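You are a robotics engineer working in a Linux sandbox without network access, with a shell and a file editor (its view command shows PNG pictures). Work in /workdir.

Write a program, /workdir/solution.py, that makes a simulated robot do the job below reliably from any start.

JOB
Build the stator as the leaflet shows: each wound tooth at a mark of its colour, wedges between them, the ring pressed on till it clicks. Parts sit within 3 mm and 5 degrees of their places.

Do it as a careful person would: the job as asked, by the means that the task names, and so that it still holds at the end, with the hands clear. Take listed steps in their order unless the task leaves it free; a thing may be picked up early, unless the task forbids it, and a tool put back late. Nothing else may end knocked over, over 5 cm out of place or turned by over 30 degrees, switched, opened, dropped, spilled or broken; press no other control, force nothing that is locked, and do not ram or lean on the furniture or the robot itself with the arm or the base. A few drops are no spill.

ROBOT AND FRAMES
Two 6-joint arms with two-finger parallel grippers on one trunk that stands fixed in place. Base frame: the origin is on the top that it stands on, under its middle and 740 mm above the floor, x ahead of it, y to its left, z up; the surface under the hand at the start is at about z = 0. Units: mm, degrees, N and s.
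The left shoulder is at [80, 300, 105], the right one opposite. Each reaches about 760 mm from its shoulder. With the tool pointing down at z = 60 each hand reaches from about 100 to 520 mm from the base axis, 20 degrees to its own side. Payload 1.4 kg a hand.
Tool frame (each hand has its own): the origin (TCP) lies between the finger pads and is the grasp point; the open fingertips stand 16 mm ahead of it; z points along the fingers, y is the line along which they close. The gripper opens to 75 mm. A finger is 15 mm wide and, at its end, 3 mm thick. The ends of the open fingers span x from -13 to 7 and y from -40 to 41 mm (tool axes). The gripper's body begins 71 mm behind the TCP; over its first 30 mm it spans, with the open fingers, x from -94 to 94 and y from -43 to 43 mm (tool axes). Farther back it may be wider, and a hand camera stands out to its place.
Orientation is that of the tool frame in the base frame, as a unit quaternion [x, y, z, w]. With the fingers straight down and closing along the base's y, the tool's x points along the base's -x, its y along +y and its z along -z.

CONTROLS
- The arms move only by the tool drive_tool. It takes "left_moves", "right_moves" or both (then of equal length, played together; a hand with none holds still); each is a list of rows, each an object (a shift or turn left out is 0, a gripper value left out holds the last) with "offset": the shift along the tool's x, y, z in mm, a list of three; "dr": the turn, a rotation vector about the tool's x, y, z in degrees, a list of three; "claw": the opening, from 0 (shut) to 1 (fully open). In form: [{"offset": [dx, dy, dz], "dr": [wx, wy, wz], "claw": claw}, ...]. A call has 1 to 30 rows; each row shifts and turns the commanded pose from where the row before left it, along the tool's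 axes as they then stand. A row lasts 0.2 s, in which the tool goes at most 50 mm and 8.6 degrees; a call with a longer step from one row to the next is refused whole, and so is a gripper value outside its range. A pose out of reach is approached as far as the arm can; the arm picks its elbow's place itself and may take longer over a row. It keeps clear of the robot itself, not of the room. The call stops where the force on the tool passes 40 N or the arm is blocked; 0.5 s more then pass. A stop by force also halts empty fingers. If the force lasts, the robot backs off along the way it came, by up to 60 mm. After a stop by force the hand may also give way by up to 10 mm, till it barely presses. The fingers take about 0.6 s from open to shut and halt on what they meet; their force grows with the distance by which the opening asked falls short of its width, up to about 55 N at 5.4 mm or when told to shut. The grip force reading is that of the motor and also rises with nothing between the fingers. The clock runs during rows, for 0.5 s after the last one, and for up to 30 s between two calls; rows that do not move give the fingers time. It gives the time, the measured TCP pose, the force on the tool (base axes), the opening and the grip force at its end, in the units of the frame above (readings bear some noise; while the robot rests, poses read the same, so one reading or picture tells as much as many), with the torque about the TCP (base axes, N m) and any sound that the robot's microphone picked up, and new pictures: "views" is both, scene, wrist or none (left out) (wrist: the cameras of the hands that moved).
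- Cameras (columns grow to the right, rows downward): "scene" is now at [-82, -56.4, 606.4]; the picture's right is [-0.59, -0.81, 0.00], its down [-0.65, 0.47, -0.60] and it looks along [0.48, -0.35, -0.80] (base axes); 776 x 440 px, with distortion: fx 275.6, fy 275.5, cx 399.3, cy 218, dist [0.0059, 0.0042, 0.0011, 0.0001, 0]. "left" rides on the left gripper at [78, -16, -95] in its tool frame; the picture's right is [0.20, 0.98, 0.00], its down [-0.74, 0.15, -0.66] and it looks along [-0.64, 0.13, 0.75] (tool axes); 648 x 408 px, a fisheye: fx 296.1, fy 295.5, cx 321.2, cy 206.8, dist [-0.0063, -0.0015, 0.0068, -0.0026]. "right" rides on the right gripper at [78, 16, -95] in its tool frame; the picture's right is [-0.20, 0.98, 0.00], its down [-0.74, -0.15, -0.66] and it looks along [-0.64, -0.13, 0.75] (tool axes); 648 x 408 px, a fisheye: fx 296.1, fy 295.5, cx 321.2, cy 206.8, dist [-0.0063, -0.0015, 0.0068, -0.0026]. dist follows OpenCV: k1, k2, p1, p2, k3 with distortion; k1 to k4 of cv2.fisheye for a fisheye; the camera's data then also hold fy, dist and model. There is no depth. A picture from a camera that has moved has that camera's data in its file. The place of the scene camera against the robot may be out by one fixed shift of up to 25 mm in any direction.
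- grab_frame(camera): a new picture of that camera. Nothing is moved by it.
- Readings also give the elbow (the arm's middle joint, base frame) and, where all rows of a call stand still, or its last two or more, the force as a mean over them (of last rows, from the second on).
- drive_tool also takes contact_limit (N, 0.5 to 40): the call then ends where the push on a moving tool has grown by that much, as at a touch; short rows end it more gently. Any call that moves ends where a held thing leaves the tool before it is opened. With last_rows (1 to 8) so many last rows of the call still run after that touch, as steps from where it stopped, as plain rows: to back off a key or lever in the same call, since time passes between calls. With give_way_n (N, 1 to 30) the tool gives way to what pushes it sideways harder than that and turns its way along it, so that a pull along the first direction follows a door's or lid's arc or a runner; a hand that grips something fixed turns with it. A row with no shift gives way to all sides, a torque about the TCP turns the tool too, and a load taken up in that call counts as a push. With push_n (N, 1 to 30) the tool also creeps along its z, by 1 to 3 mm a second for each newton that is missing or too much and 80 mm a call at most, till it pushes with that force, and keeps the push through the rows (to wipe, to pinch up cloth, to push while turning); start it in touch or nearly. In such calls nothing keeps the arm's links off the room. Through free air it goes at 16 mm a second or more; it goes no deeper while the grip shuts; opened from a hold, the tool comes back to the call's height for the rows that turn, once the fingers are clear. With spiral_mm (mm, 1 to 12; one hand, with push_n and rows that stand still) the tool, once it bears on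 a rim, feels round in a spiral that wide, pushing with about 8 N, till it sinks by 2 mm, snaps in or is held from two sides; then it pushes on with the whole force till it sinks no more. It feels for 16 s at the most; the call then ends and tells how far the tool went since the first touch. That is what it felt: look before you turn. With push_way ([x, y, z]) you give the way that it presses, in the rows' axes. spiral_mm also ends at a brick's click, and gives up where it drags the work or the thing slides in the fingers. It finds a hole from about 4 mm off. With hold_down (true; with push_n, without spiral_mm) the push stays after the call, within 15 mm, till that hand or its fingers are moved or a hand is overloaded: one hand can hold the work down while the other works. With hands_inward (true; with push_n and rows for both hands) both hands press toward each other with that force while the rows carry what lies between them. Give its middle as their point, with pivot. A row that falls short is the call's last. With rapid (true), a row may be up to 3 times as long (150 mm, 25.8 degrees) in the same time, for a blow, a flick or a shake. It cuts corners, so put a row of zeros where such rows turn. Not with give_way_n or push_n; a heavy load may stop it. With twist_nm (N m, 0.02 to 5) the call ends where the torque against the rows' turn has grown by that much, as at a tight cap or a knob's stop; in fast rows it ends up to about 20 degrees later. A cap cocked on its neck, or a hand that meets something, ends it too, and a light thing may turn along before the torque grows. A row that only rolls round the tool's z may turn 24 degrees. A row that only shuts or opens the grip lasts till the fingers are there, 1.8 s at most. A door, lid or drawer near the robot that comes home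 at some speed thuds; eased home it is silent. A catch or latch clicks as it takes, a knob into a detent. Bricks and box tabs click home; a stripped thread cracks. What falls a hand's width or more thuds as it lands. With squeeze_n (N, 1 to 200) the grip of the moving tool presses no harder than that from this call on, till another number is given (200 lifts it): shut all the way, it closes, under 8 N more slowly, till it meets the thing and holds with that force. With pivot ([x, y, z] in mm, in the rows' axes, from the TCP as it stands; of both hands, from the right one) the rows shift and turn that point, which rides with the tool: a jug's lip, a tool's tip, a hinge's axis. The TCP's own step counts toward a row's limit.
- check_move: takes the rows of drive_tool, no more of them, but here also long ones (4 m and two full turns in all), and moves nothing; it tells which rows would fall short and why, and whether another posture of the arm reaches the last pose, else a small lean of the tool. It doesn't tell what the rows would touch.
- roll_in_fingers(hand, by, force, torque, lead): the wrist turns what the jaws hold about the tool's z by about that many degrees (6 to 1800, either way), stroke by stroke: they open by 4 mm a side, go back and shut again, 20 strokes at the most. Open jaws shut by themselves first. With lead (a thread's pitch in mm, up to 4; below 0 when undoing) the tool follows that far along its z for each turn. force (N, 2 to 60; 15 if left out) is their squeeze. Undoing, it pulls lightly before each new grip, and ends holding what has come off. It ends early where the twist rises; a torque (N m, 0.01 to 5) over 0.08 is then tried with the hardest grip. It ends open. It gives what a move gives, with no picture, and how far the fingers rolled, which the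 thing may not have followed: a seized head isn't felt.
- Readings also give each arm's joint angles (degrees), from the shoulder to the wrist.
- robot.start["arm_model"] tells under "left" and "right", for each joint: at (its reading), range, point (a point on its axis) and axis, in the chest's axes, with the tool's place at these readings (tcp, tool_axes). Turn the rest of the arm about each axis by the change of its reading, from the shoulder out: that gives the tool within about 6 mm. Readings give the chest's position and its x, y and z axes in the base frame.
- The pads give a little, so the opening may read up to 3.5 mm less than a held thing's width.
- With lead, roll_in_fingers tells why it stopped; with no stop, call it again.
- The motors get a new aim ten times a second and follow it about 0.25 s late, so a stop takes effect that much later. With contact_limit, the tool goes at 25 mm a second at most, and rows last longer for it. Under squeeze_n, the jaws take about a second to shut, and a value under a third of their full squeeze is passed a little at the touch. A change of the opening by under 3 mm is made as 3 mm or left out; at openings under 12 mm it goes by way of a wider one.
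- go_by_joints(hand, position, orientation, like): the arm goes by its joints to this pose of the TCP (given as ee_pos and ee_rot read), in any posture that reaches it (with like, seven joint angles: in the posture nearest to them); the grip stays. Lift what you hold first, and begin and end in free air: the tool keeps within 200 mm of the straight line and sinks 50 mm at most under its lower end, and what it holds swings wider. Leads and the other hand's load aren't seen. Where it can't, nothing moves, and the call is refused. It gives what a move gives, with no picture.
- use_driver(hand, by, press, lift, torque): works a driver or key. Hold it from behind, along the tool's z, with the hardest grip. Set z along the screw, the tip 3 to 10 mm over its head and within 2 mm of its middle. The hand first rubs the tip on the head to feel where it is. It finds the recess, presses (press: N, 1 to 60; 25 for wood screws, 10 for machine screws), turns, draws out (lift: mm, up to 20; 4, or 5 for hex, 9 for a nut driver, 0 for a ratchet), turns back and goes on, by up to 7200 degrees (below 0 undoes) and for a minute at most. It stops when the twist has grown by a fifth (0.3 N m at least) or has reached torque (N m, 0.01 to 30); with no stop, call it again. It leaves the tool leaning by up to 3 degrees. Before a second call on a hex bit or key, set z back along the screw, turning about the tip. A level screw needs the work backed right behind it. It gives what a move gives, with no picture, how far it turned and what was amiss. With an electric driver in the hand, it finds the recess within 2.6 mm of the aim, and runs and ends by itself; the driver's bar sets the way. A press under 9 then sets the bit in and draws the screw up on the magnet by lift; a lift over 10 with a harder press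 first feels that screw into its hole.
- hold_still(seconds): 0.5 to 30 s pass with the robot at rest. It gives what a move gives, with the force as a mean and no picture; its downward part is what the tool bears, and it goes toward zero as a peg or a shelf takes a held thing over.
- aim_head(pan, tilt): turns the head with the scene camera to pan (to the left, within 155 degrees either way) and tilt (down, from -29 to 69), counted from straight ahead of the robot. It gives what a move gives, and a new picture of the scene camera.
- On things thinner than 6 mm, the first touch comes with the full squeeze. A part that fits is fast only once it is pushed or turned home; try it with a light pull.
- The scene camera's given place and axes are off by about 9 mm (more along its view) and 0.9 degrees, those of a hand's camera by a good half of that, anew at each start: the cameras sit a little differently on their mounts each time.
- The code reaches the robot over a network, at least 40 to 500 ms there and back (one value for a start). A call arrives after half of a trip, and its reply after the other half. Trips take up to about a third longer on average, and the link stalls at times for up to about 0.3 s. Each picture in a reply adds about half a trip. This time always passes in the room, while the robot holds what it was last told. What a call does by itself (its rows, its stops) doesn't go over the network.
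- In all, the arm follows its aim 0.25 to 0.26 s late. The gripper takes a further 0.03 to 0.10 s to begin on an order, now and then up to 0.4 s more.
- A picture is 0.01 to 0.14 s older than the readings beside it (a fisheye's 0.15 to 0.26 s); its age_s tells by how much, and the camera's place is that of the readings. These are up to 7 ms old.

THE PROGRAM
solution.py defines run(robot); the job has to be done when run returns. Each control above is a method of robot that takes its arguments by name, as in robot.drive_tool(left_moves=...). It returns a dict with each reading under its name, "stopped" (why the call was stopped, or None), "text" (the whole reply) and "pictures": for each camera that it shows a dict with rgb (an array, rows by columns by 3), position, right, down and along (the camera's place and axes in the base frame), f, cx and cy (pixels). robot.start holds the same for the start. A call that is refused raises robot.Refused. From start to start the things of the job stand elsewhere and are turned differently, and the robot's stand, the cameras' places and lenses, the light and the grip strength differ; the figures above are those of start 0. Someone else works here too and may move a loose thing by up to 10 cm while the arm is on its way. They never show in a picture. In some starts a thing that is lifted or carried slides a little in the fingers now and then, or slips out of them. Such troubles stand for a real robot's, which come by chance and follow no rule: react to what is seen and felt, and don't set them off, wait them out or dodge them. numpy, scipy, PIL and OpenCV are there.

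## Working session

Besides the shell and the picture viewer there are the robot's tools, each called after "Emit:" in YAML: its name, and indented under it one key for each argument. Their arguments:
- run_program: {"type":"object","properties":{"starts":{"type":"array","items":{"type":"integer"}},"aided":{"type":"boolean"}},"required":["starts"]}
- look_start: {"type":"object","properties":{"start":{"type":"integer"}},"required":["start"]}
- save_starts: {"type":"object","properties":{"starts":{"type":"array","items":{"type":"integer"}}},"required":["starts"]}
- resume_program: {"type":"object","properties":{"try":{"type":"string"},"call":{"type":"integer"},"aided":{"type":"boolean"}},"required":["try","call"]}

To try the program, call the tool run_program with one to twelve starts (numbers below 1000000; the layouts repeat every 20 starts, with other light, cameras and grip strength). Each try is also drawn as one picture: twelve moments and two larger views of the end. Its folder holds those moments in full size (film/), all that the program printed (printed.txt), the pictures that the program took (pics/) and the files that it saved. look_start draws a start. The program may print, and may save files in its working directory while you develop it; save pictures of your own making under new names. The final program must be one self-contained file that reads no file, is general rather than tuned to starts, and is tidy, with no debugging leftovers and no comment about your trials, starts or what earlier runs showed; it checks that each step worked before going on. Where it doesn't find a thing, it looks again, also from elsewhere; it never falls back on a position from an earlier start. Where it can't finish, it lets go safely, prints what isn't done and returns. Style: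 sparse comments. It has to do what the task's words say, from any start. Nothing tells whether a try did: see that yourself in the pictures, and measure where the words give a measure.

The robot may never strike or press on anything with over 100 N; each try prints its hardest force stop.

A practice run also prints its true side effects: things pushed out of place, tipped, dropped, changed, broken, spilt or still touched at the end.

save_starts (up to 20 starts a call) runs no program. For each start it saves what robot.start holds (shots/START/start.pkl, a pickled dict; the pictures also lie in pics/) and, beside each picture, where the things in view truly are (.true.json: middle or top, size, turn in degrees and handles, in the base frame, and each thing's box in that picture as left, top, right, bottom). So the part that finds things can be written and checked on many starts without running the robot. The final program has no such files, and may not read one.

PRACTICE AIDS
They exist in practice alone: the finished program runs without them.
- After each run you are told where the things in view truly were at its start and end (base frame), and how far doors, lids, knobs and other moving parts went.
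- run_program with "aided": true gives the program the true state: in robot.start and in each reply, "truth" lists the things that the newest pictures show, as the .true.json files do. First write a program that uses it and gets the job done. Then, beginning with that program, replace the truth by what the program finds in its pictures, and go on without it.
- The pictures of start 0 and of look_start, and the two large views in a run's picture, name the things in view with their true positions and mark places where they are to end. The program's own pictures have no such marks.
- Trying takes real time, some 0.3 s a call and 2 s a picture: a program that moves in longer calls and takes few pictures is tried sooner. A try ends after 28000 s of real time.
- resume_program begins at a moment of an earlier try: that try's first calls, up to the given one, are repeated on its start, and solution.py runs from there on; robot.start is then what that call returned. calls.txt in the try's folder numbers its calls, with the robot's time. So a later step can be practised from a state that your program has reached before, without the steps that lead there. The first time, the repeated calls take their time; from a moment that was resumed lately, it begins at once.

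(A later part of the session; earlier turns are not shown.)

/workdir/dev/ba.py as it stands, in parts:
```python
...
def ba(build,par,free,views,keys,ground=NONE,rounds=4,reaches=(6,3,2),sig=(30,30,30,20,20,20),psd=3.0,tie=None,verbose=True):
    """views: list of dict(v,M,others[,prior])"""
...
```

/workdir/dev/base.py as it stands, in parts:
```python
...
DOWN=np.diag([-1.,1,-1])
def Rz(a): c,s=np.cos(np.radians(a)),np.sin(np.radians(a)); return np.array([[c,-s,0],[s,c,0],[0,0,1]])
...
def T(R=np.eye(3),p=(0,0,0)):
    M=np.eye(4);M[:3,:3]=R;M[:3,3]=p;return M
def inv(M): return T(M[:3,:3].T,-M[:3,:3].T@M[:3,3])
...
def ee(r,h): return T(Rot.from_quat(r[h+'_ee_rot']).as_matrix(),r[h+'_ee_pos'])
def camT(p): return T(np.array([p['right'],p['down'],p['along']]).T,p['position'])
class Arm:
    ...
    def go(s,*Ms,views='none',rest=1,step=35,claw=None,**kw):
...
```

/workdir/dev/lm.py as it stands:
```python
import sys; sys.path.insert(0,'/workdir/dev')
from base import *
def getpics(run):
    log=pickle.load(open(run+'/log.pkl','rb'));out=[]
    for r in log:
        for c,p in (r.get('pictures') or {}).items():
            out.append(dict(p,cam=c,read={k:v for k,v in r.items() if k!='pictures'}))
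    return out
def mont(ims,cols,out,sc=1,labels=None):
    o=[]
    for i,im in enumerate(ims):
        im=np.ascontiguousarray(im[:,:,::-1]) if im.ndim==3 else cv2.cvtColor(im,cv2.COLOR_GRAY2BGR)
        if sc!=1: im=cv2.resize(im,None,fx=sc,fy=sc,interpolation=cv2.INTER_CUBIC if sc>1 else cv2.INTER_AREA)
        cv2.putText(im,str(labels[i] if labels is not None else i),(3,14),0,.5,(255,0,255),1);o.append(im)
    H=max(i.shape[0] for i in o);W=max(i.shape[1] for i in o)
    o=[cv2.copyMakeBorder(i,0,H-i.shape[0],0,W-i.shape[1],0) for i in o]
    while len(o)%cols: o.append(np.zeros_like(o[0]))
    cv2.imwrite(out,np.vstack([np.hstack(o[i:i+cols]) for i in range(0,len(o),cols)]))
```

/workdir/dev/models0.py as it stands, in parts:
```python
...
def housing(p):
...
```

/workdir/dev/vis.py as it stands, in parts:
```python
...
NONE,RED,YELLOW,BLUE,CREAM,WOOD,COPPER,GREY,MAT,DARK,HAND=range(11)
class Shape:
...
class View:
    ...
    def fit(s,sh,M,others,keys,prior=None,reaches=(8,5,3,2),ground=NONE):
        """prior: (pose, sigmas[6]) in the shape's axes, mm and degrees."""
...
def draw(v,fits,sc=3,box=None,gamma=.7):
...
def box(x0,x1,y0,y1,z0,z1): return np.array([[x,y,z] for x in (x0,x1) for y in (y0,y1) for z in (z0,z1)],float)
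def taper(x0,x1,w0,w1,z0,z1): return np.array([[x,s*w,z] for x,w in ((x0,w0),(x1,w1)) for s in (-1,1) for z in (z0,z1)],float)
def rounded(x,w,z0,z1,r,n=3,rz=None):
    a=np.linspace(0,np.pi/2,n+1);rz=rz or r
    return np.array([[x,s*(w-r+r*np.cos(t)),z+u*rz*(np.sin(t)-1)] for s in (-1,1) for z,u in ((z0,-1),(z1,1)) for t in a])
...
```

View /workdir/dev/a.png

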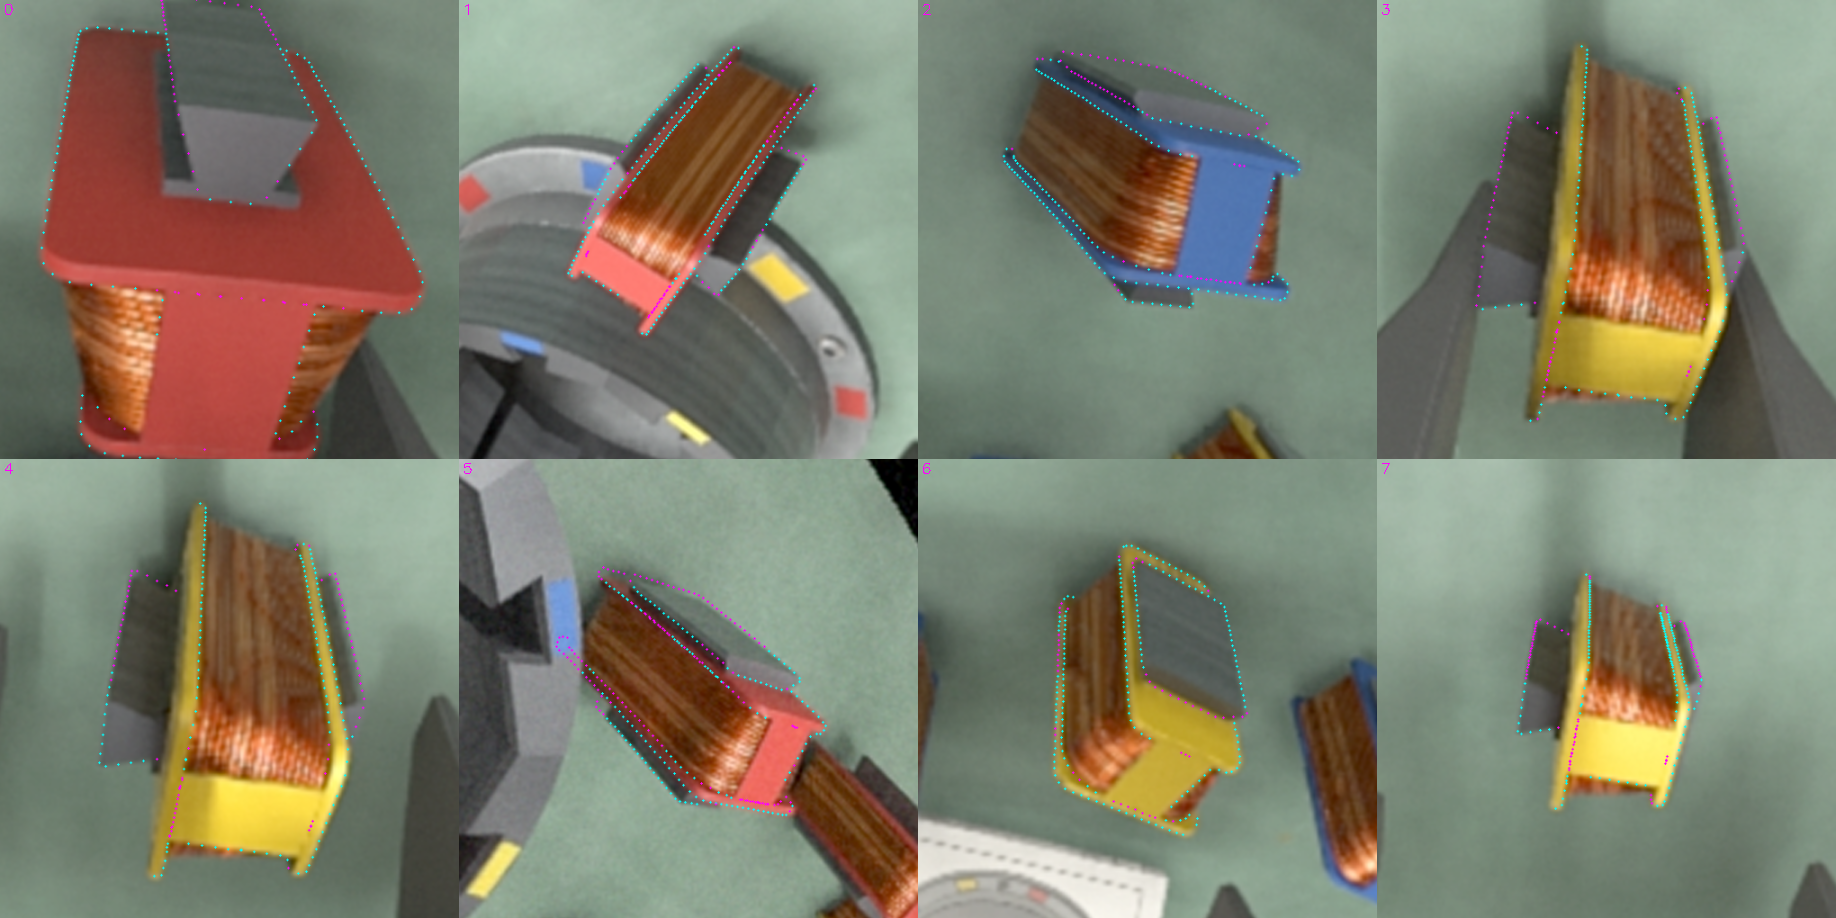

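```bash
cd /workdir; cat >> dev/models0.py <<'E'
TP=dict(H=68,s0=-19.0,f0=-14.5,f1=-12.5,b0=7.5,b1=9.5,sh=10.5,d1=19.5,ws0=13.8,ws1=8,wf=13.3,wb=18.2,wt=7,wc0=12.8,wc1=17.6,zc=.6,rc=9,rz=9,r=3.7,z0=14,z1=54,wd0=4,wd1=7,wsh=7)
def tooth(p,m):
    H=p['H']
    return [(np.vstack([rounded(p['f0'],p['wf'],0,H,p['r']),rounded(p['f1'],p['wf'],0,H,p['r'])]),m),
      (np.vstack([rounded(p['b0'],p['wb'],0,H,p['r']),rounded(p['b1'],p['wb'],0,H,p['r'])]),m),
      (box(p['f1'],p['b0'],-p['wt'],p['wt'],0,H),m),
      (np.vstack([rounded(p['f1'],p['wc0'],p['zc'],H-p['zc'],p['wc0']-p['wt'],4,p['rz']),rounded(p['b0'],p['wc1'],p['zc'],H-p['zc'],p['wc1']-p['wt'],4,p['rc'])]),COPPER),
      (taper(p['s0'],p['f0'],p['ws0'],p['ws1'],p['z0'],p['z1']),GREY),(box(p['b1'],p['sh'],-p['wsh'],p['wsh'],p['z0'],p['z1']),GREY),(taper(p['sh'],p['d1'],p['wd0'],p['wd1'],p['z0'],p['z1']),GREY)]
WP=dict(w0=2,w1=5,x0=-12,x1=12,cx=2,cz=3,H=78,rh=28,rx=78,ry=60,px=52,py=40)
def wedge(p):
    xc=p['x0']+p['cx'];wc=p['w0']+(p['w1']-p['w0'])*p['cx']/24
    return np.vstack([taper(p['x0'],p['x1'],p['w0'],p['w1'],0,p['H']-p['cz']),[[x,s*w,p['H']] for x,w in ((xc,wc),(p['x1'],p['w1'])) for s in (-1,1)]])
def rack(p):
    return [(box(-p['rx'],p['rx'],-p['ry'],p['ry'],0,p['rh']),WOOD)]+[(wedge(p)+[i*p['px'],j*p['py'],6],CREAM) for i in (-1,0,1) for j in (-1,0,1)]
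RP=dict(ri=72,ro=87,h=10)
def ring(p,n=36):
    a=np.arange(n+1)*2*np.pi/n
    return [(np.array([[r*np.cos(t),r*np.sin(t),z] for t in a[k:k+2] for r in (p['ri'],p['ro']) for z in (0,p['h'])]),GREY) for k in range(n)]
E
cat > dev/t.py <<'E'
from ba import *
from models0 import *
P=getpics('/workdir/runs/005_start16');Q=getpics('/workdir/runs/003_start16')
views=[]
for pic,M,m in pickle.load(open('tv.pkl','rb')):
    v=View(pic);v.p[RED]=v.p[m];views.append(dict(v=v,M=M))
b=lambda p:tooth(p,RED)
par,fits=ba(b,TP,['s0','d1','ws0','wd1','f0','f1','b0','wf','wb','wt','r','z0','z1','wd0','ws1','wc0','wc1','sh','wsh','rc','rz'],views,[RED,GREY],ground=MAT,psd=1)
views=[];sh=Shape(rack(WP))
for pic in [P[27],P[28],P[29],P[18],Q[13],Q[14]]:
    v=View(pic);best=None;M0=inv(camT(pic))@T(Rz(-61),(221,-215,0))
    for d in [(0,0),(6,0),(-6,0),(0,6),(0,-6),(9,9),(-9,9),(9,-9),(-9,-9)]:
        M=T(p=(*d,0))@M0
        f=v.fit(sh,M,[],[CREAM,WOOD],prior=(M,(8,8,8,3,3,3)),reaches=(12,8,5,3),ground=MAT)
        if f and (best is None or f['score']>best['score']): best=f
    views.append(dict(v=v,M=best['M']))
par,fits=ba(rack,WP,['w0','w1','x0','x1','cx','cz','rh','rx','ry','H'],views,[CREAM,WOOD],ground=MAT)
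ims=[draw(views[k]['v'],[fits[k]],2,300) for k in (0,1,5)]
views=[];sh=Shape(ring(RP))
for pic in [P[31],P[32],P[33],P[30],P[27]]:
    v=View(pic);best=None;M0=inv(camT(pic))@T(p=(468,-335,0))
    for d in [(a,b) for a in (-20,-10,0,10,20) for b in (-20,-10,0,10,20)]:
        M=M0@T(p=(*d,0))
        f=v.fit(sh,M,[],[GREY],prior=(M,(8,8,8,3,3,.1)),reaches=(12,8,5,3),ground=MAT)
        if f and (best is None or f['score']>best['score']): best=f
    views.append(dict(v=v,M=best['M']))
par,fits=ba(ring,RP,['ri','h'],views,[GREY],ground=MAT)
for w in views: print((camT(w['v'].pic)@w['M'])[:3,3])
ims+=[draw(views[k]['v'],[fits[k]],2,300) for k in (0,2,3)]
mont(ims,3,'a.png')
E
cd dev; export OMP_NUM_THREADS=1; sed -i 's/print(\[(round(f\[.score.\],2),/print([(round(float(f["score"]),2),/' ba.py; time python3 t.py
```

```text
{'s0': '-18.20±0.08', 'd1': '19.46±0.05', 'ws0': '13.92±0.06', 'wd1': '6.99±0.03', 'f0': '-14.52±0.08', 'f1': '-12.66±0.07', 'b0': '7.47±0.04', 'wf': '13.35±0.05', 'wb': '18.19±0.04', 'wt': '6.95±0.03', 'r': '3.85±0.09', 'z0': '12.73±0.13', 'z1': '54.15±0.07', 'wd0': '3.70±0.18', 'ws1': '8.18±0.25', 'wc0': '12.67±0.13', 'wc1': '17.63±0.07', 'sh': '10.92±0.27', 'wsh': '6.72±0.05', 'rc': '9.32±0.39', 'rz': '8.94±0.40'}
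[(0.66, 190), (0.61, 260), (0.75, 279), (0.83, 238), (0.69, 214), (0.73, 201), (0.73, 212), (0.74, 201), (0.68, 212), (0.86, 238), (0.79, 244), (0.76, 236), (0.82, 243), (0.81, 213)]
{'w0': '2.01±0.03', 'w1': '5.03±0.02', 'x0': '-12.29±0.06', 'x1': '12.38±0.06', 'cx': '0.68±0.07', 'cz': '3.72±0.60', 'rh': '27.66±0.28', 'rx': '78.16±0.07', 'ry': '58.02±0.05', 'H': '76.36±0.21'}
[(0.84, 618), (0.89, 588), (0.73, 537), (0.8, 740), (0.83, 537), (0.65, 704)]
{'ri': '71.01±0.06', 'h': '13.15±0.10'}
[(0.59, 496), (0.54, 364), (0.62, 378), (0.81, 470), (0.61, 460)]
[ 489.99 -333.55    1.18]
[ 489.14 -332.23    1.89]
[ 489.01 -332.78   -4.26]
[ 479.01 -348.82   -1.04]
[ 477.67 -346.29    6.47]
real	0m20.270s
user	0m20.005s
sys	0m0.222s
```

View /workdir/dev/a.png

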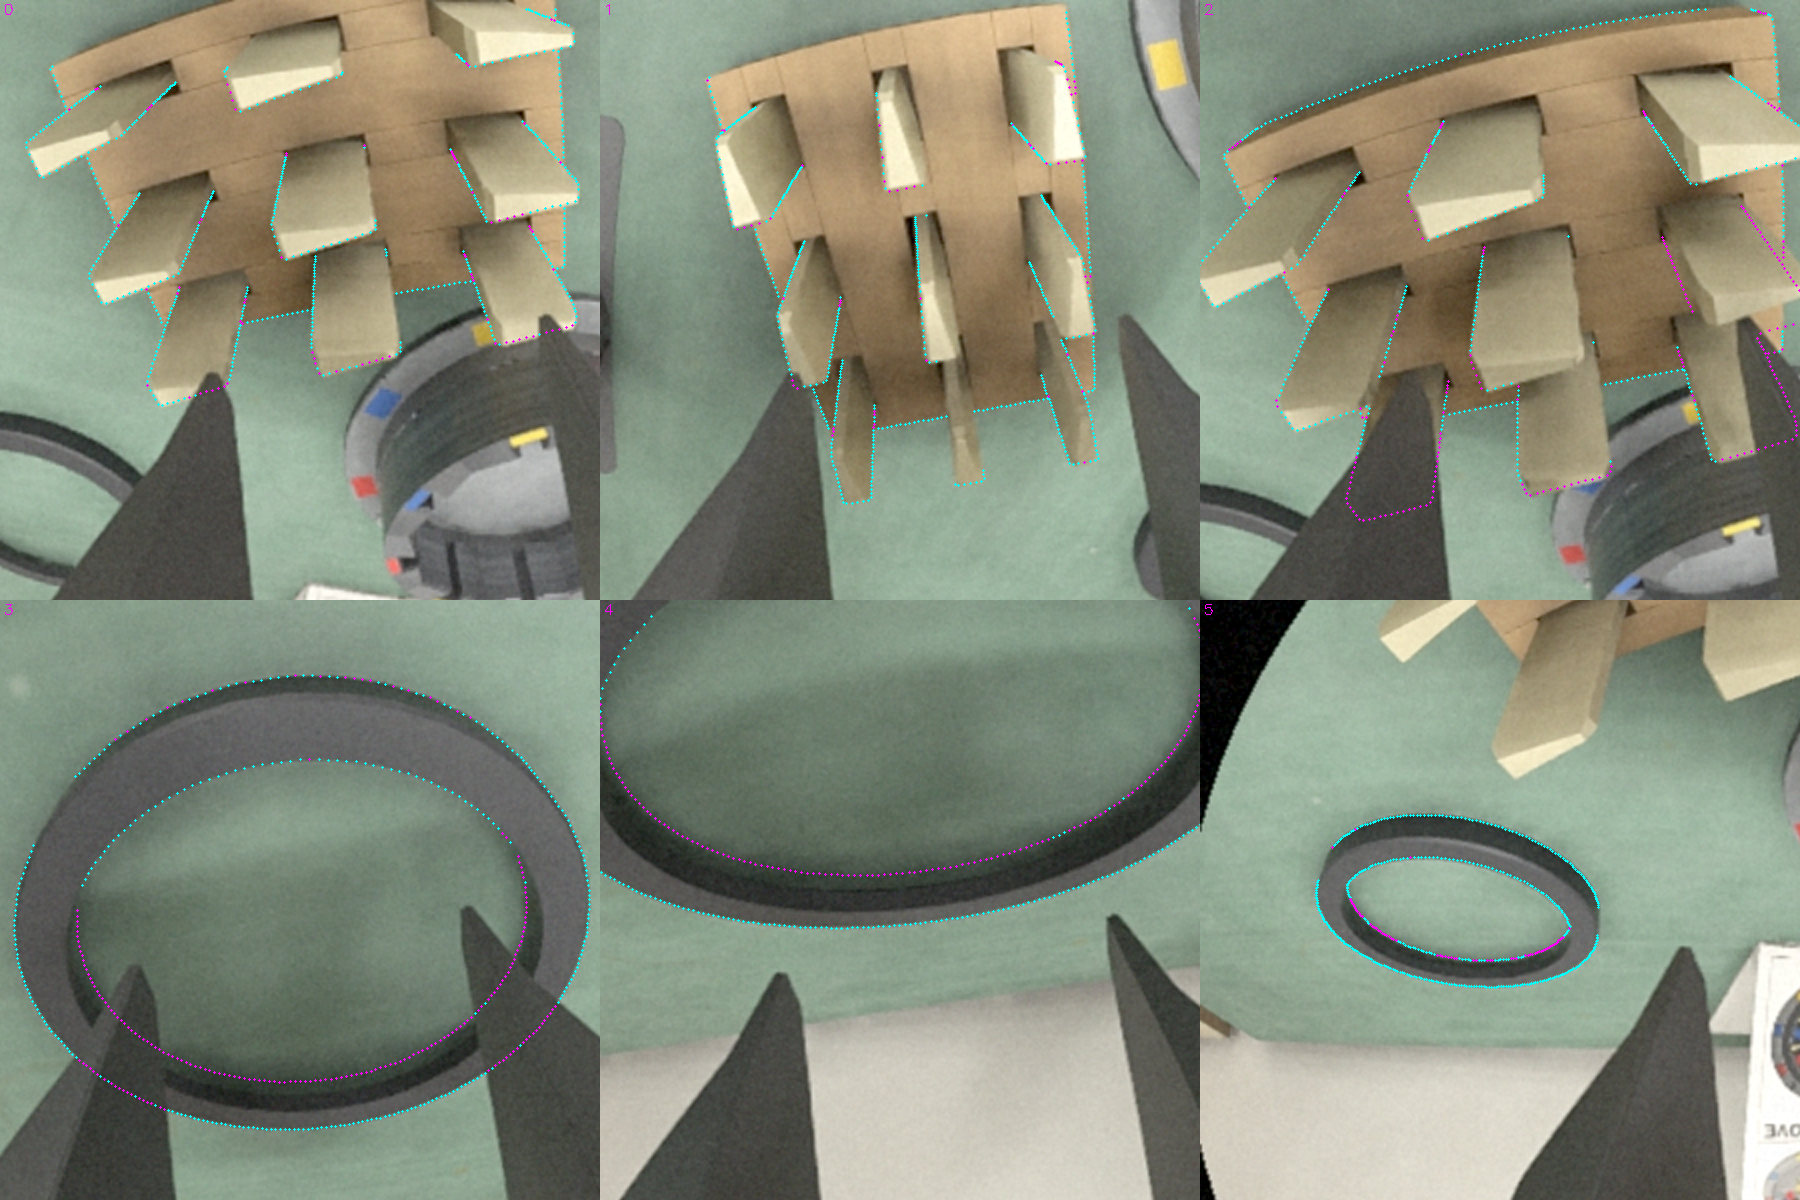

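```bash
cd /workdir; cat > solution.py <<'E'
import sys; sys.path.insert(0,'/workdir/dev')
from base import *
def run(robot):
    log=[]
    L=Arm(robot,'left',log);R=Arm(robot,'right',log)
    for A,y in ((L,300),(R,-300)):
        A.go(T(DOWN,A.cmd[:3,3]*[1,1,0]+[0,0,135]),T(DOWN,(300,y,150)))
        A.go(T(Rz(np.sign(y)*95)@DOWN,(300,y,150)),views='wrist')
        for c in (.55,.2,0):
            A.go(A.cmd,claw=c,rest=4,views='wrist')
    pickle.dump(log,open('log.pkl','wb'))
E
```

```text
(no output)
```

Emit:
run_program:
  starts: [1,4,9,11,13,16,19,6]
  aided: true

```text
start 1: the program ran to its end; ended at 26 s after 10 calls; force stops 0; side effects: none; picture: runs/006_start1/film.png
truly, at the start (base frame, mm): red wound tooth middle [414.0, 222.0, 34.0], turned 6.0 degrees; yellow wound tooth middle [170.0, 260.0, 34.0], turned -17.0 degrees; blue wound tooth middle [426.0, 302.0, 34.0], turned -77.0 degrees; red wound tooth middle [250.0, 330.0, 34.0], turned -7.0 degrees; yellow wound tooth middle [214.0, 399.0, 34.0], turned 91.0 degrees; blue wound tooth middle [304.0, 424.0, 34.0], turned 15.0 degrees; red wound tooth middle [225.0, 148.0, 34.0], turned -35.0 degrees; yellow wound tooth middle [331.0, 306.0, 34.0], turned 4.0 degrees; blue wound tooth middle [309.0, 246.0, 34.0], turned -16.0 degrees; cream spacer wedge middle [210.0, -119.0, 45.0], turned -84.0 degrees; cream spacer wedge middle [215.0, -171.0, 45.0], turned -84.0 degrees; cream spacer wedge middle [220.0, -223.0, 45.0], turned -84.0 degrees; cream spacer wedge middle [250.0, -115.0, 45.0], turned -84.0 degrees; cream spacer wedge middle [255.0, -167.0, 45.0], turned -84.0 degrees; cream spacer wedge middle [260.0, -219.0, 45.0], turned -84.0 degrees; cream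 spacer wedge middle [289.0, -111.0, 45.0], turned -84.0 degrees
truly, at the end (base frame, mm): red wound tooth middle [414.0, 222.0, 34.0], turned 6.0 degrees; yellow wound tooth middle [170.0, 260.0, 34.0], turned -17.0 degrees; blue wound tooth middle [426.0, 302.0, 34.0], turned -77.0 degrees; red wound tooth middle [250.0, 330.0, 34.0], turned -7.0 degrees; yellow wound tooth middle [214.0, 399.0, 34.0], turned 91.0 degrees; blue wound tooth middle [304.0, 424.0, 34.0], turned 15.0 degrees; red wound tooth middle [225.0, 148.0, 34.0], turned -35.0 degrees; yellow wound tooth middle [331.0, 306.0, 34.0], turned 4.0 degrees; blue wound tooth middle [309.0, 246.0, 34.0], turned -16.0 degrees; cream spacer wedge middle [210.0, -119.0, 45.0], turned -84.0 degrees; cream spacer wedge middle [215.0, -171.0, 45.0], turned -84.0 degrees; cream spacer wedge middle [220.0, -223.0, 45.0], turned -84.0 degrees; cream spacer wedge middle [250.0, -115.0, 45.0], turned -84.0 degrees; cream spacer wedge middle [255.0, -167.0, 45.0], turned -84.0 degrees; cream spacer wedge middle [260.0, -219.0, 45.0], turned -84.0 degrees; cream spacer wedge middle [289.0, -111.0, 45.0], turned -84.0 degrees

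start 4: the program ran to its end; ended at 22 s after 10 calls; force stops 0; side effects: none; picture: runs/006_start4/film.png
truly, at the start (base frame, mm): red wound tooth middle [391.0, 170.0, 34.0], turned 7.0 degrees; yellow wound tooth middle [170.0, 321.0, 34.0], turned 15.0 degrees; blue wound tooth middle [395.0, 327.0, 34.0], turned -13.0 degrees; red wound tooth middle [272.0, 309.0, 34.0], turned -9.0 degrees; yellow wound tooth middle [272.0, 420.0, 34.0], turned -20.0 degrees; blue wound tooth middle [459.0, 367.0, 34.0], turned -114.0 degrees; red wound tooth middle [228.0, 215.0, 34.0], turned 174.0 degrees; yellow wound tooth middle [418.0, 231.0, 34.0], turned 9.0 degrees; blue wound tooth middle [317.0, 191.0, 34.0], turned -23.0 degrees; cream spacer wedge middle [185.0, -152.0, 45.0], turned -81.0 degrees; cream spacer wedge middle [193.0, -204.0, 45.0], turned -81.0 degrees; cream spacer wedge middle [201.0, -255.0, 45.0], turned -81.0 degrees; cream spacer wedge middle [224.0, -146.0, 45.0], turned -81.0 degrees; cream spacer wedge middle [232.0, -198.0, 45.0], turned -81.0 degrees; cream spacer wedge middle [240.0, -249.0, 45.0], turned -81.0 degrees; cream spacer wedge middle [264.0, -140.0, 45.0], turned -81.0 degrees
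truly, at the end (base frame, mm): red wound tooth middle [391.0, 170.0, 34.0], turned 7.0 degrees; yellow wound tooth middle [170.0, 321.0, 34.0], turned 15.0 degrees; blue wound tooth middle [395.0, 327.0, 34.0], turned -13.0 degrees; red wound tooth middle [272.0, 309.0, 34.0], turned -9.0 degrees; yellow wound tooth middle [272.0, 420.0, 34.0], turned -20.0 degrees; blue wound tooth middle [459.0, 367.0, 34.0], turned -114.0 degrees; red wound tooth middle [228.0, 215.0, 34.0], turned 174.0 degrees; yellow wound tooth middle [418.0, 231.0, 34.0], turned 9.0 degrees; blue wound tooth middle [317.0, 191.0, 34.0], turned -23.0 degrees; cream spacer wedge middle [185.0, -152.0, 45.0], turned -81.0 degrees; cream spacer wedge middle [193.0, -204.0, 45.0], turned -81.0 degrees; cream spacer wedge middle [201.0, -255.0, 45.0], turned -81.0 degrees; cream spacer wedge middle [224.0, -146.0, 45.0], turned -81.0 degrees; cream spacer wedge middle [232.0, -198.0, 45.0], turned -81.0 degrees; cream spacer wedge middle [240.0, -249.0, 45.0], turned -81.0 degrees; cream spacer wedge middle [264.0, -140.0, 45.0], turned -81.0 degrees

start 9: the program ran to its end; ended at 22 s after 10 calls; force stops 0; side effects: none; picture: runs/006_start9/film.png
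truly, at the start (base frame, mm): red wound tooth middle [464.0, 248.0, 34.0], turned -18.0 degrees; yellow wound tooth middle [166.0, 438.0, 34.0], turned 47.0 degrees; blue wound tooth middle [410.0, 405.0, 34.0], turned 13.0 degrees; red wound tooth middle [150.0, 331.0, 34.0], turned 15.0 degrees; yellow wound tooth middle [329.0, 519.0, 34.0], turned 8.0 degrees; blue wound tooth middle [450.0, 487.0, 34.0], turned -9.0 degrees; red wound tooth middle [261.0, 314.0, 34.0], turned -23.0 degrees; yellow wound tooth middle [293.0, 417.0, 34.0], turned -68.0 degrees; blue wound tooth middle [447.0, 345.0, 34.0], turned 12.0 degrees; cream spacer wedge middle [189.0, -37.0, 45.0], turned -116.0 degrees; cream spacer wedge middle [167.0, -84.0, 45.0], turned -116.0 degrees; cream spacer wedge middle [144.0, -131.0, 45.0], turned -116.0 degrees; cream spacer wedge middle [225.0, -54.0, 45.0], turned -116.0 degrees; cream spacer wedge middle [203.0, -101.0, 45.0], turned -116.0 degrees; cream spacer wedge middle [181.0, -148.0, 45.0], turned -116.0 degrees; cream spacer wedge middle [261.0, -72.0, 45.0], turned -116.0 degrees
truly, at the end (base frame, mm): red wound tooth middle [464.0, 248.0, 34.0], turned -18.0 degrees; yellow wound tooth middle [166.0, 438.0, 34.0], turned 47.0 degrees; blue wound tooth middle [410.0, 405.0, 34.0], turned 13.0 degrees; red wound tooth middle [150.0, 331.0, 34.0], turned 15.0 degrees; yellow wound tooth middle [329.0, 519.0, 34.0], turned 8.0 degrees; blue wound tooth middle [450.0, 487.0, 34.0], turned -9.0 degrees; red wound tooth middle [261.0, 314.0, 34.0], turned -23.0 degrees; yellow wound tooth middle [293.0, 417.0, 34.0], turned -68.0 degrees; blue wound tooth middle [447.0, 345.0, 34.0], turned 12.0 degrees; cream spacer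 wedge middle [189.0, -37.0, 45.0], turned -116.0 degrees; cream spacer wedge middle [167.0, -84.0, 45.0], turned -116.0 degrees; cream spacer wedge middle [144.0, -131.0, 45.0], turned -116.0 degrees; cream spacer wedge middle [225.0, -54.0, 45.0], turned -116.0 degrees; cream spacer wedge middle [203.0, -101.0, 45.0], turned -116.0 degrees; cream spacer wedge middle [181.0, -148.0, 45.0], turned -116.0 degrees; cream spacer wedge middle [261.0, -72.0, 45.0], turned -116.0 degrees

start 11: the program ran to its end; ended at 21 s after 10 calls; force stops 0; side effects: none; picture: runs/006_start11/film.png
truly, at the start (base frame, mm): red wound tooth middle [323.0, 163.0, 34.0], turned -33.0 degrees; yellow wound tooth middle [225.0, 395.0, 34.0], turned 19.0 degrees; blue wound tooth middle [419.0, 315.0, 34.0], turned 4.0 degrees; red wound tooth middle [164.0, 283.0, 34.0], turned 5.0 degrees; yellow wound tooth middle [281.0, 328.0, 34.0], turned -13.0 degrees; blue wound tooth middle [402.0, 433.0, 34.0], turned -11.0 degrees; red wound tooth middle [222.0, 205.0, 34.0], turned 26.0 degrees; yellow wound tooth middle [409.0, 250.0, 34.0], turned -140.0 degrees; blue wound tooth middle [403.0, 156.0, 34.0], turned 13.0 degrees; cream spacer wedge middle [146.0, -76.0, 45.0], turned -54.0 degrees; cream spacer wedge middle [176.0, -118.0, 45.0], turned -54.0 degrees; cream spacer wedge middle [207.0, -160.0, 45.0], turned -54.0 degrees; cream spacer wedge middle [178.0, -53.0, 45.0], turned -54.0 degrees; cream spacer wedge middle [208.0, -95.0, 45.0], turned -54.0 degrees; cream spacer wedge middle [239.0, -137.0, 45.0], turned -54.0 degrees; cream spacer wedge middle [210.0, -29.0, 45.0], turned -54.0 degrees
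truly, at the end (base frame, mm): red wound tooth middle [323.0, 163.0, 34.0], turned -33.0 degrees; yellow wound tooth middle [225.0, 395.0, 34.0], turned 19.0 degrees; blue wound tooth middle [419.0, 315.0, 34.0], turned 4.0 degrees; red wound tooth middle [164.0, 283.0, 34.0], turned 5.0 degrees; yellow wound tooth middle [281.0, 328.0, 34.0], turned -13.0 degrees; blue wound tooth middle [402.0, 433.0, 34.0], turned -11.0 degrees; red wound tooth middle [222.0, 205.0, 34.0], turned 26.0 degrees; yellow wound tooth middle [409.0, 250.0, 34.0], turned -140.0 degrees; blue wound tooth middle [403.0, 156.0, 34.0], turned 13.0 degrees; cream spacer wedge middle [146.0, -76.0, 45.0], turned -54.0 degrees; cream spacer wedge middle [176.0, -118.0, 45.0], turned -54.0 degrees; cream spacer wedge middle [207.0, -160.0, 45.0], turned -54.0 degrees; cream spacer wedge middle [178.0, -53.0, 45.0], turned -54.0 degrees; cream spacer wedge middle [208.0, -95.0, 45.0], turned -54.0 degrees; cream spacer wedge middle [239.0, -137.0, 45.0], turned -54.0 degrees; cream spacer wedge middle [210.0, -29.0, 45.0], turned -54.0 degrees

start 13: the program ran to its end; ended at 21 s after 10 calls; force stops 0; side effects: none; picture: runs/006_start13/film.png
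truly, at the start (base frame, mm): red wound tooth middle [422.0, 185.0, 34.0], turned 1.0 degrees; yellow wound tooth middle [171.0, 310.0, 34.0], turned -21.0 degrees; blue wound tooth middle [421.0, 299.0, 34.0], turned -5.0 degrees; red wound tooth middle [246.0, 335.0, 34.0], turned 6.0 degrees; yellow wound tooth middle [341.0, 367.0, 34.0], turned -3.0 degrees; blue wound tooth middle [430.0, 401.0, 34.0], turned -5.0 degrees; red wound tooth middle [265.0, 241.0, 34.0], turned 145.0 degrees; yellow wound tooth middle [196.0, 218.0, 34.0], turned -16.0 degrees; blue wound tooth middle [365.0, 197.0, 34.0], turned 91.0 degrees; cream spacer wedge middle [187.0, -12.0, 45.0], turned -129.0 degrees; cream spacer wedge middle [154.0, -52.0, 45.0], turned -129.0 degrees; cream spacer wedge middle [121.0, -92.0, 45.0], turned -129.0 degrees; cream spacer wedge middle [218.0, -37.0, 45.0], turned -129.0 degrees; cream spacer wedge middle [185.0, -77.0, 45.0], turned -129.0 degrees; cream spacer wedge middle [152.0, -118.0, 45.0], turned -129.0 degrees; cream spacer wedge middle [249.0, -62.0, 45.0], turned -129.0 degrees
truly, at the end (base frame, mm): red wound tooth middle [422.0, 185.0, 34.0], turned 1.0 degrees; yellow wound tooth middle [171.0, 310.0, 34.0], turned -21.0 degrees; blue wound tooth middle [421.0, 299.0, 34.0], turned -5.0 degrees; red wound tooth middle [246.0, 335.0, 34.0], turned 6.0 degrees; yellow wound tooth middle [341.0, 367.0, 34.0], turned -3.0 degrees; blue wound tooth middle [430.0, 401.0, 34.0], turned -5.0 degrees; red wound tooth middle [265.0, 241.0, 34.0], turned 145.0 degrees; yellow wound tooth middle [196.0, 218.0, 34.0], turned -16.0 degrees; blue wound tooth middle [365.0, 197.0, 34.0], turned 91.0 degrees; cream spacer wedge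 middle [187.0, -12.0, 45.0], turned -129.0 degrees; cream spacer wedge middle [154.0, -52.0, 45.0], turned -129.0 degrees; cream spacer wedge middle [121.0, -92.0, 45.0], turned -129.0 degrees; cream spacer wedge middle [218.0, -37.0, 45.0], turned -129.0 degrees; cream spacer wedge middle [185.0, -77.0, 45.0], turned -129.0 degrees; cream spacer wedge middle [152.0, -118.0, 45.0], turned -129.0 degrees; cream spacer wedge middle [249.0, -62.0, 45.0], turned -129.0 degrees

start 16: the program ran to its end; ended at 21 s after 10 calls; force stops 0; side effects: none; picture: runs/006_start16/film.png
truly, at the start (base frame, mm): red wound tooth middle [284.0, 59.0, 34.0], turned 25.0 degrees; yellow wound tooth middle [160.0, 271.0, 34.0], turned -31.0 degrees; blue wound tooth middle [494.0, 158.0, 34.0], turned 5.0 degrees; red wound tooth middle [155.0, 114.0, 34.0], turned 37.0 degrees; yellow wound tooth middle [294.0, 274.0, 34.0], turned -7.0 degrees; blue wound tooth middle [476.0, 298.0, 34.0], turned -14.0 degrees; red wound tooth middle [265.0, 177.0, 34.0], turned -175.0 degrees; yellow wound tooth middle [462.0, 225.0, 34.0], turned -15.0 degrees; blue wound tooth middle [385.0, 138.0, 34.0], turned 12.0 degrees; cream spacer wedge middle [160.0, -189.0, 45.0], turned -61.0 degrees; cream spacer wedge middle [186.0, -234.0, 45.0], turned -61.0 degrees; cream spacer wedge middle [211.0, -280.0, 45.0], turned -61.0 degrees; cream spacer wedge middle [195.0, -169.0, 45.0], turned -61.0 degrees; cream spacer wedge middle [221.0, -215.0, 45.0], turned -61.0 degrees; cream spacer wedge middle [246.0, -260.0, 45.0], turned -61.0 degrees; cream spacer wedge middle [230.0, -150.0, 45.0], turned -61.0 degrees
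truly, at the end (base frame, mm): red wound tooth middle [284.0, 59.0, 34.0], turned 25.0 degrees; yellow wound tooth middle [160.0, 271.0, 34.0], turned -31.0 degrees; blue wound tooth middle [494.0, 158.0, 34.0], turned 5.0 degrees; red wound tooth middle [155.0, 114.0, 34.0], turned 37.0 degrees; yellow wound tooth middle [294.0, 274.0, 34.0], turned -7.0 degrees; blue wound tooth middle [476.0, 298.0, 34.0], turned -14.0 degrees; red wound tooth middle [265.0, 177.0, 34.0], turned -175.0 degrees; yellow wound tooth middle [462.0, 225.0, 34.0], turned -15.0 degrees; blue wound tooth middle [385.0, 138.0, 34.0], turned 12.0 degrees; cream spacer wedge middle [160.0, -189.0, 45.0], turned -61.0 degrees; cream spacer wedge middle [186.0, -234.0, 45.0], turned -61.0 degrees; cream spacer wedge middle [211.0, -280.0, 45.0], turned -61.0 degrees; cream spacer wedge middle [195.0, -169.0, 45.0], turned -61.0 degrees; cream spacer wedge middle [221.0, -215.0, 45.0], turned -61.0 degrees; cream spacer wedge middle [246.0, -260.0, 45.0], turned -61.0 degrees; cream spacer wedge middle [230.0, -150.0, 45.0], turned -61.0 degrees

start 19: the program ran to its end; ended at 21 s after 10 calls; force stops 0; side effects: none; picture: runs/006_start19/film.png
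truly, at the start (base frame, mm): red wound tooth middle [311.0, 64.0, 34.0], turned 14.0 degrees; yellow wound tooth middle [167.0, 198.0, 34.0], turned 6.0 degrees; blue wound tooth middle [465.0, 227.0, 34.0], turned 38.0 degrees; red wound tooth middle [246.0, 216.0, 34.0], turned 15.0 degrees; yellow wound tooth middle [393.0, 218.0, 34.0], turned 2.0 degrees; blue wound tooth middle [439.0, 302.0, 34.0], turned 146.0 degrees; red wound tooth middle [133.0, 37.0, 34.0], turned -9.0 degrees; yellow wound tooth middle [426.0, 132.0, 34.0], turned -46.0 degrees; blue wound tooth middle [391.0, 66.0, 34.0], turned -15.0 degrees; cream spacer wedge middle [163.0, -181.0, 45.0], turned -74.0 degrees; cream spacer wedge middle [177.0, -231.0, 45.0], turned -74.0 degrees; cream spacer wedge middle [192.0, -280.0, 45.0], turned -74.0 degrees; cream spacer wedge middle [201.0, -169.0, 45.0], turned -74.0 degrees; cream spacer wedge middle [216.0, -219.0, 45.0], turned -74.0 degrees; cream spacer wedge middle [230.0, -269.0, 45.0], turned -74.0 degrees; cream spacer wedge middle [239.0, -158.0, 45.0], turned -74.0 degrees
truly, at the end (base frame, mm): red wound tooth middle [311.0, 64.0, 34.0], turned 14.0 degrees; yellow wound tooth middle [167.0, 198.0, 34.0], turned 6.0 degrees; blue wound tooth middle [465.0, 227.0, 34.0], turned 38.0 degrees; red wound tooth middle [246.0, 216.0, 34.0], turned 15.0 degrees; yellow wound tooth middle [393.0, 218.0, 34.0], turned 2.0 degrees; blue wound tooth middle [439.0, 302.0, 34.0], turned 146.0 degrees; red wound tooth middle [133.0, 37.0, 34.0], turned -9.0 degrees; yellow wound tooth middle [426.0, 132.0, 34.0], turned -46.0 degrees; blue wound tooth middle [391.0, 66.0, 34.0], turned -15.0 degrees; cream spacer wedge middle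 [163.0, -181.0, 45.0], turned -74.0 degrees; cream spacer wedge middle [177.0, -231.0, 45.0], turned -74.0 degrees; cream spacer wedge middle [192.0, -280.0, 45.0], turned -74.0 degrees; cream spacer wedge middle [201.0, -169.0, 45.0], turned -74.0 degrees; cream spacer wedge middle [216.0, -219.0, 45.0], turned -74.0 degrees; cream spacer wedge middle [230.0, -269.0, 45.0], turned -74.0 degrees; cream spacer wedge middle [239.0, -158.0, 45.0], turned -74.0 degrees

start 6: the program ran to its end; ended at 22 s after 10 calls; force stops 0; side effects: none; picture: runs/006_start6/film.png
truly, at the start (base frame, mm): red wound tooth middle [460.0, 77.0, 34.0], turned 168.0 degrees; yellow wound tooth middle [248.0, 325.0, 34.0], turned -16.0 degrees; blue wound tooth middle [432.0, 192.0, 34.0], turned -5.0 degrees; red wound tooth middle [232.0, 241.0, 34.0], turned -46.0 degrees; yellow wound tooth middle [349.0, 305.0, 34.0], turned 17.0 degrees; blue wound tooth middle [437.0, 267.0, 34.0], turned -26.0 degrees; red wound tooth middle [251.0, 84.0, 34.0], turned -28.0 degrees; yellow wound tooth middle [306.0, 240.0, 34.0], turned -153.0 degrees; blue wound tooth middle [393.0, 98.0, 34.0], turned -35.0 degrees; cream spacer wedge middle [151.0, -180.0, 45.0], turned -78.0 degrees; cream spacer wedge middle [162.0, -231.0, 45.0], turned -78.0 degrees; cream spacer wedge middle [173.0, -282.0, 45.0], turned -78.0 degrees; cream spacer wedge middle [191.0, -172.0, 45.0], turned -78.0 degrees; cream spacer wedge middle [201.0, -223.0, 45.0], turned -78.0 degrees; cream spacer wedge middle [212.0, -274.0, 45.0], turned -78.0 degrees; cream spacer wedge middle [230.0, -164.0, 45.0], turned -78.0 degrees
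truly, at the end (base frame, mm): red wound tooth middle [460.0, 77.0, 34.0], turned 168.0 degrees; yellow wound tooth middle [248.0, 325.0, 34.0], turned -16.0 degrees; blue wound tooth middle [432.0, 192.0, 34.0], turned -5.0 degrees; red wound tooth middle [232.0, 241.0, 34.0], turned -46.0 degrees; yellow wound tooth middle [349.0, 305.0, 34.0], turned 17.0 degrees; blue wound tooth middle [437.0, 267.0, 34.0], turned -26.0 degrees; red wound tooth middle [251.0, 84.0, 34.0], turned -28.0 degrees; yellow wound tooth middle [306.0, 240.0, 34.0], turned -153.0 degrees; blue wound tooth middle [393.0, 98.0, 34.0], turned -35.0 degrees; cream spacer wedge middle [151.0, -180.0, 45.0], turned -78.0 degrees; cream spacer wedge middle [162.0, -231.0, 45.0], turned -78.0 degrees; cream spacer wedge middle [173.0, -282.0, 45.0], turned -78.0 degrees; cream spacer wedge middle [191.0, -172.0, 45.0], turned -78.0 degrees; cream spacer wedge middle [201.0, -223.0, 45.0], turned -78.0 degrees; cream spacer wedge middle [212.0, -274.0, 45.0], turned -78.0 degrees; cream spacer wedge middle [230.0, -164.0, 45.0], turned -78.0 degrees
```

```bash
cd /workdir
python3 - <<'E'
import sys; sys.path.insert(0,'/workdir/dev')
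from lm import *
P=getpics('/workdir/runs/006_start9')
g=lambda im:(255*(im/255.)**.6).astype(np.uint8)
print([(p['cam'],p['read'][p['cam']+'_width']) for p in P])
mont([g(P[k]['rgb'][130:400,100:560]) for k in (0,3,4,7)],2,'/workdir/dev/a.png',1.9)
print(inv(ee(P[0]['read'],'left'))@camT(P[0]));print(inv(ee(P[4]['read'],'right'))@camT(P[4]))
E
```

```text
[('left', 75.0), ('left', 40.9), ('left', 15.0), ('left', 0.0), ('right', 75.0), ('right', 40.9), ('right', 15.0), ('right', 0.0)]
[[  0.2   -0.74  -0.64  77.22]
 [  0.98   0.15   0.13 -16.26]
 [ -0.    -0.66   0.75 -95.57]
 [  0.     0.     0.     1.  ]]
[[ -0.2   -0.74  -0.64  78.84]
 [  0.98  -0.15  -0.13  17.37]
 [  0.    -0.66   0.75 -94.64]
 [  0.     0.     0.     1.  ]]
```

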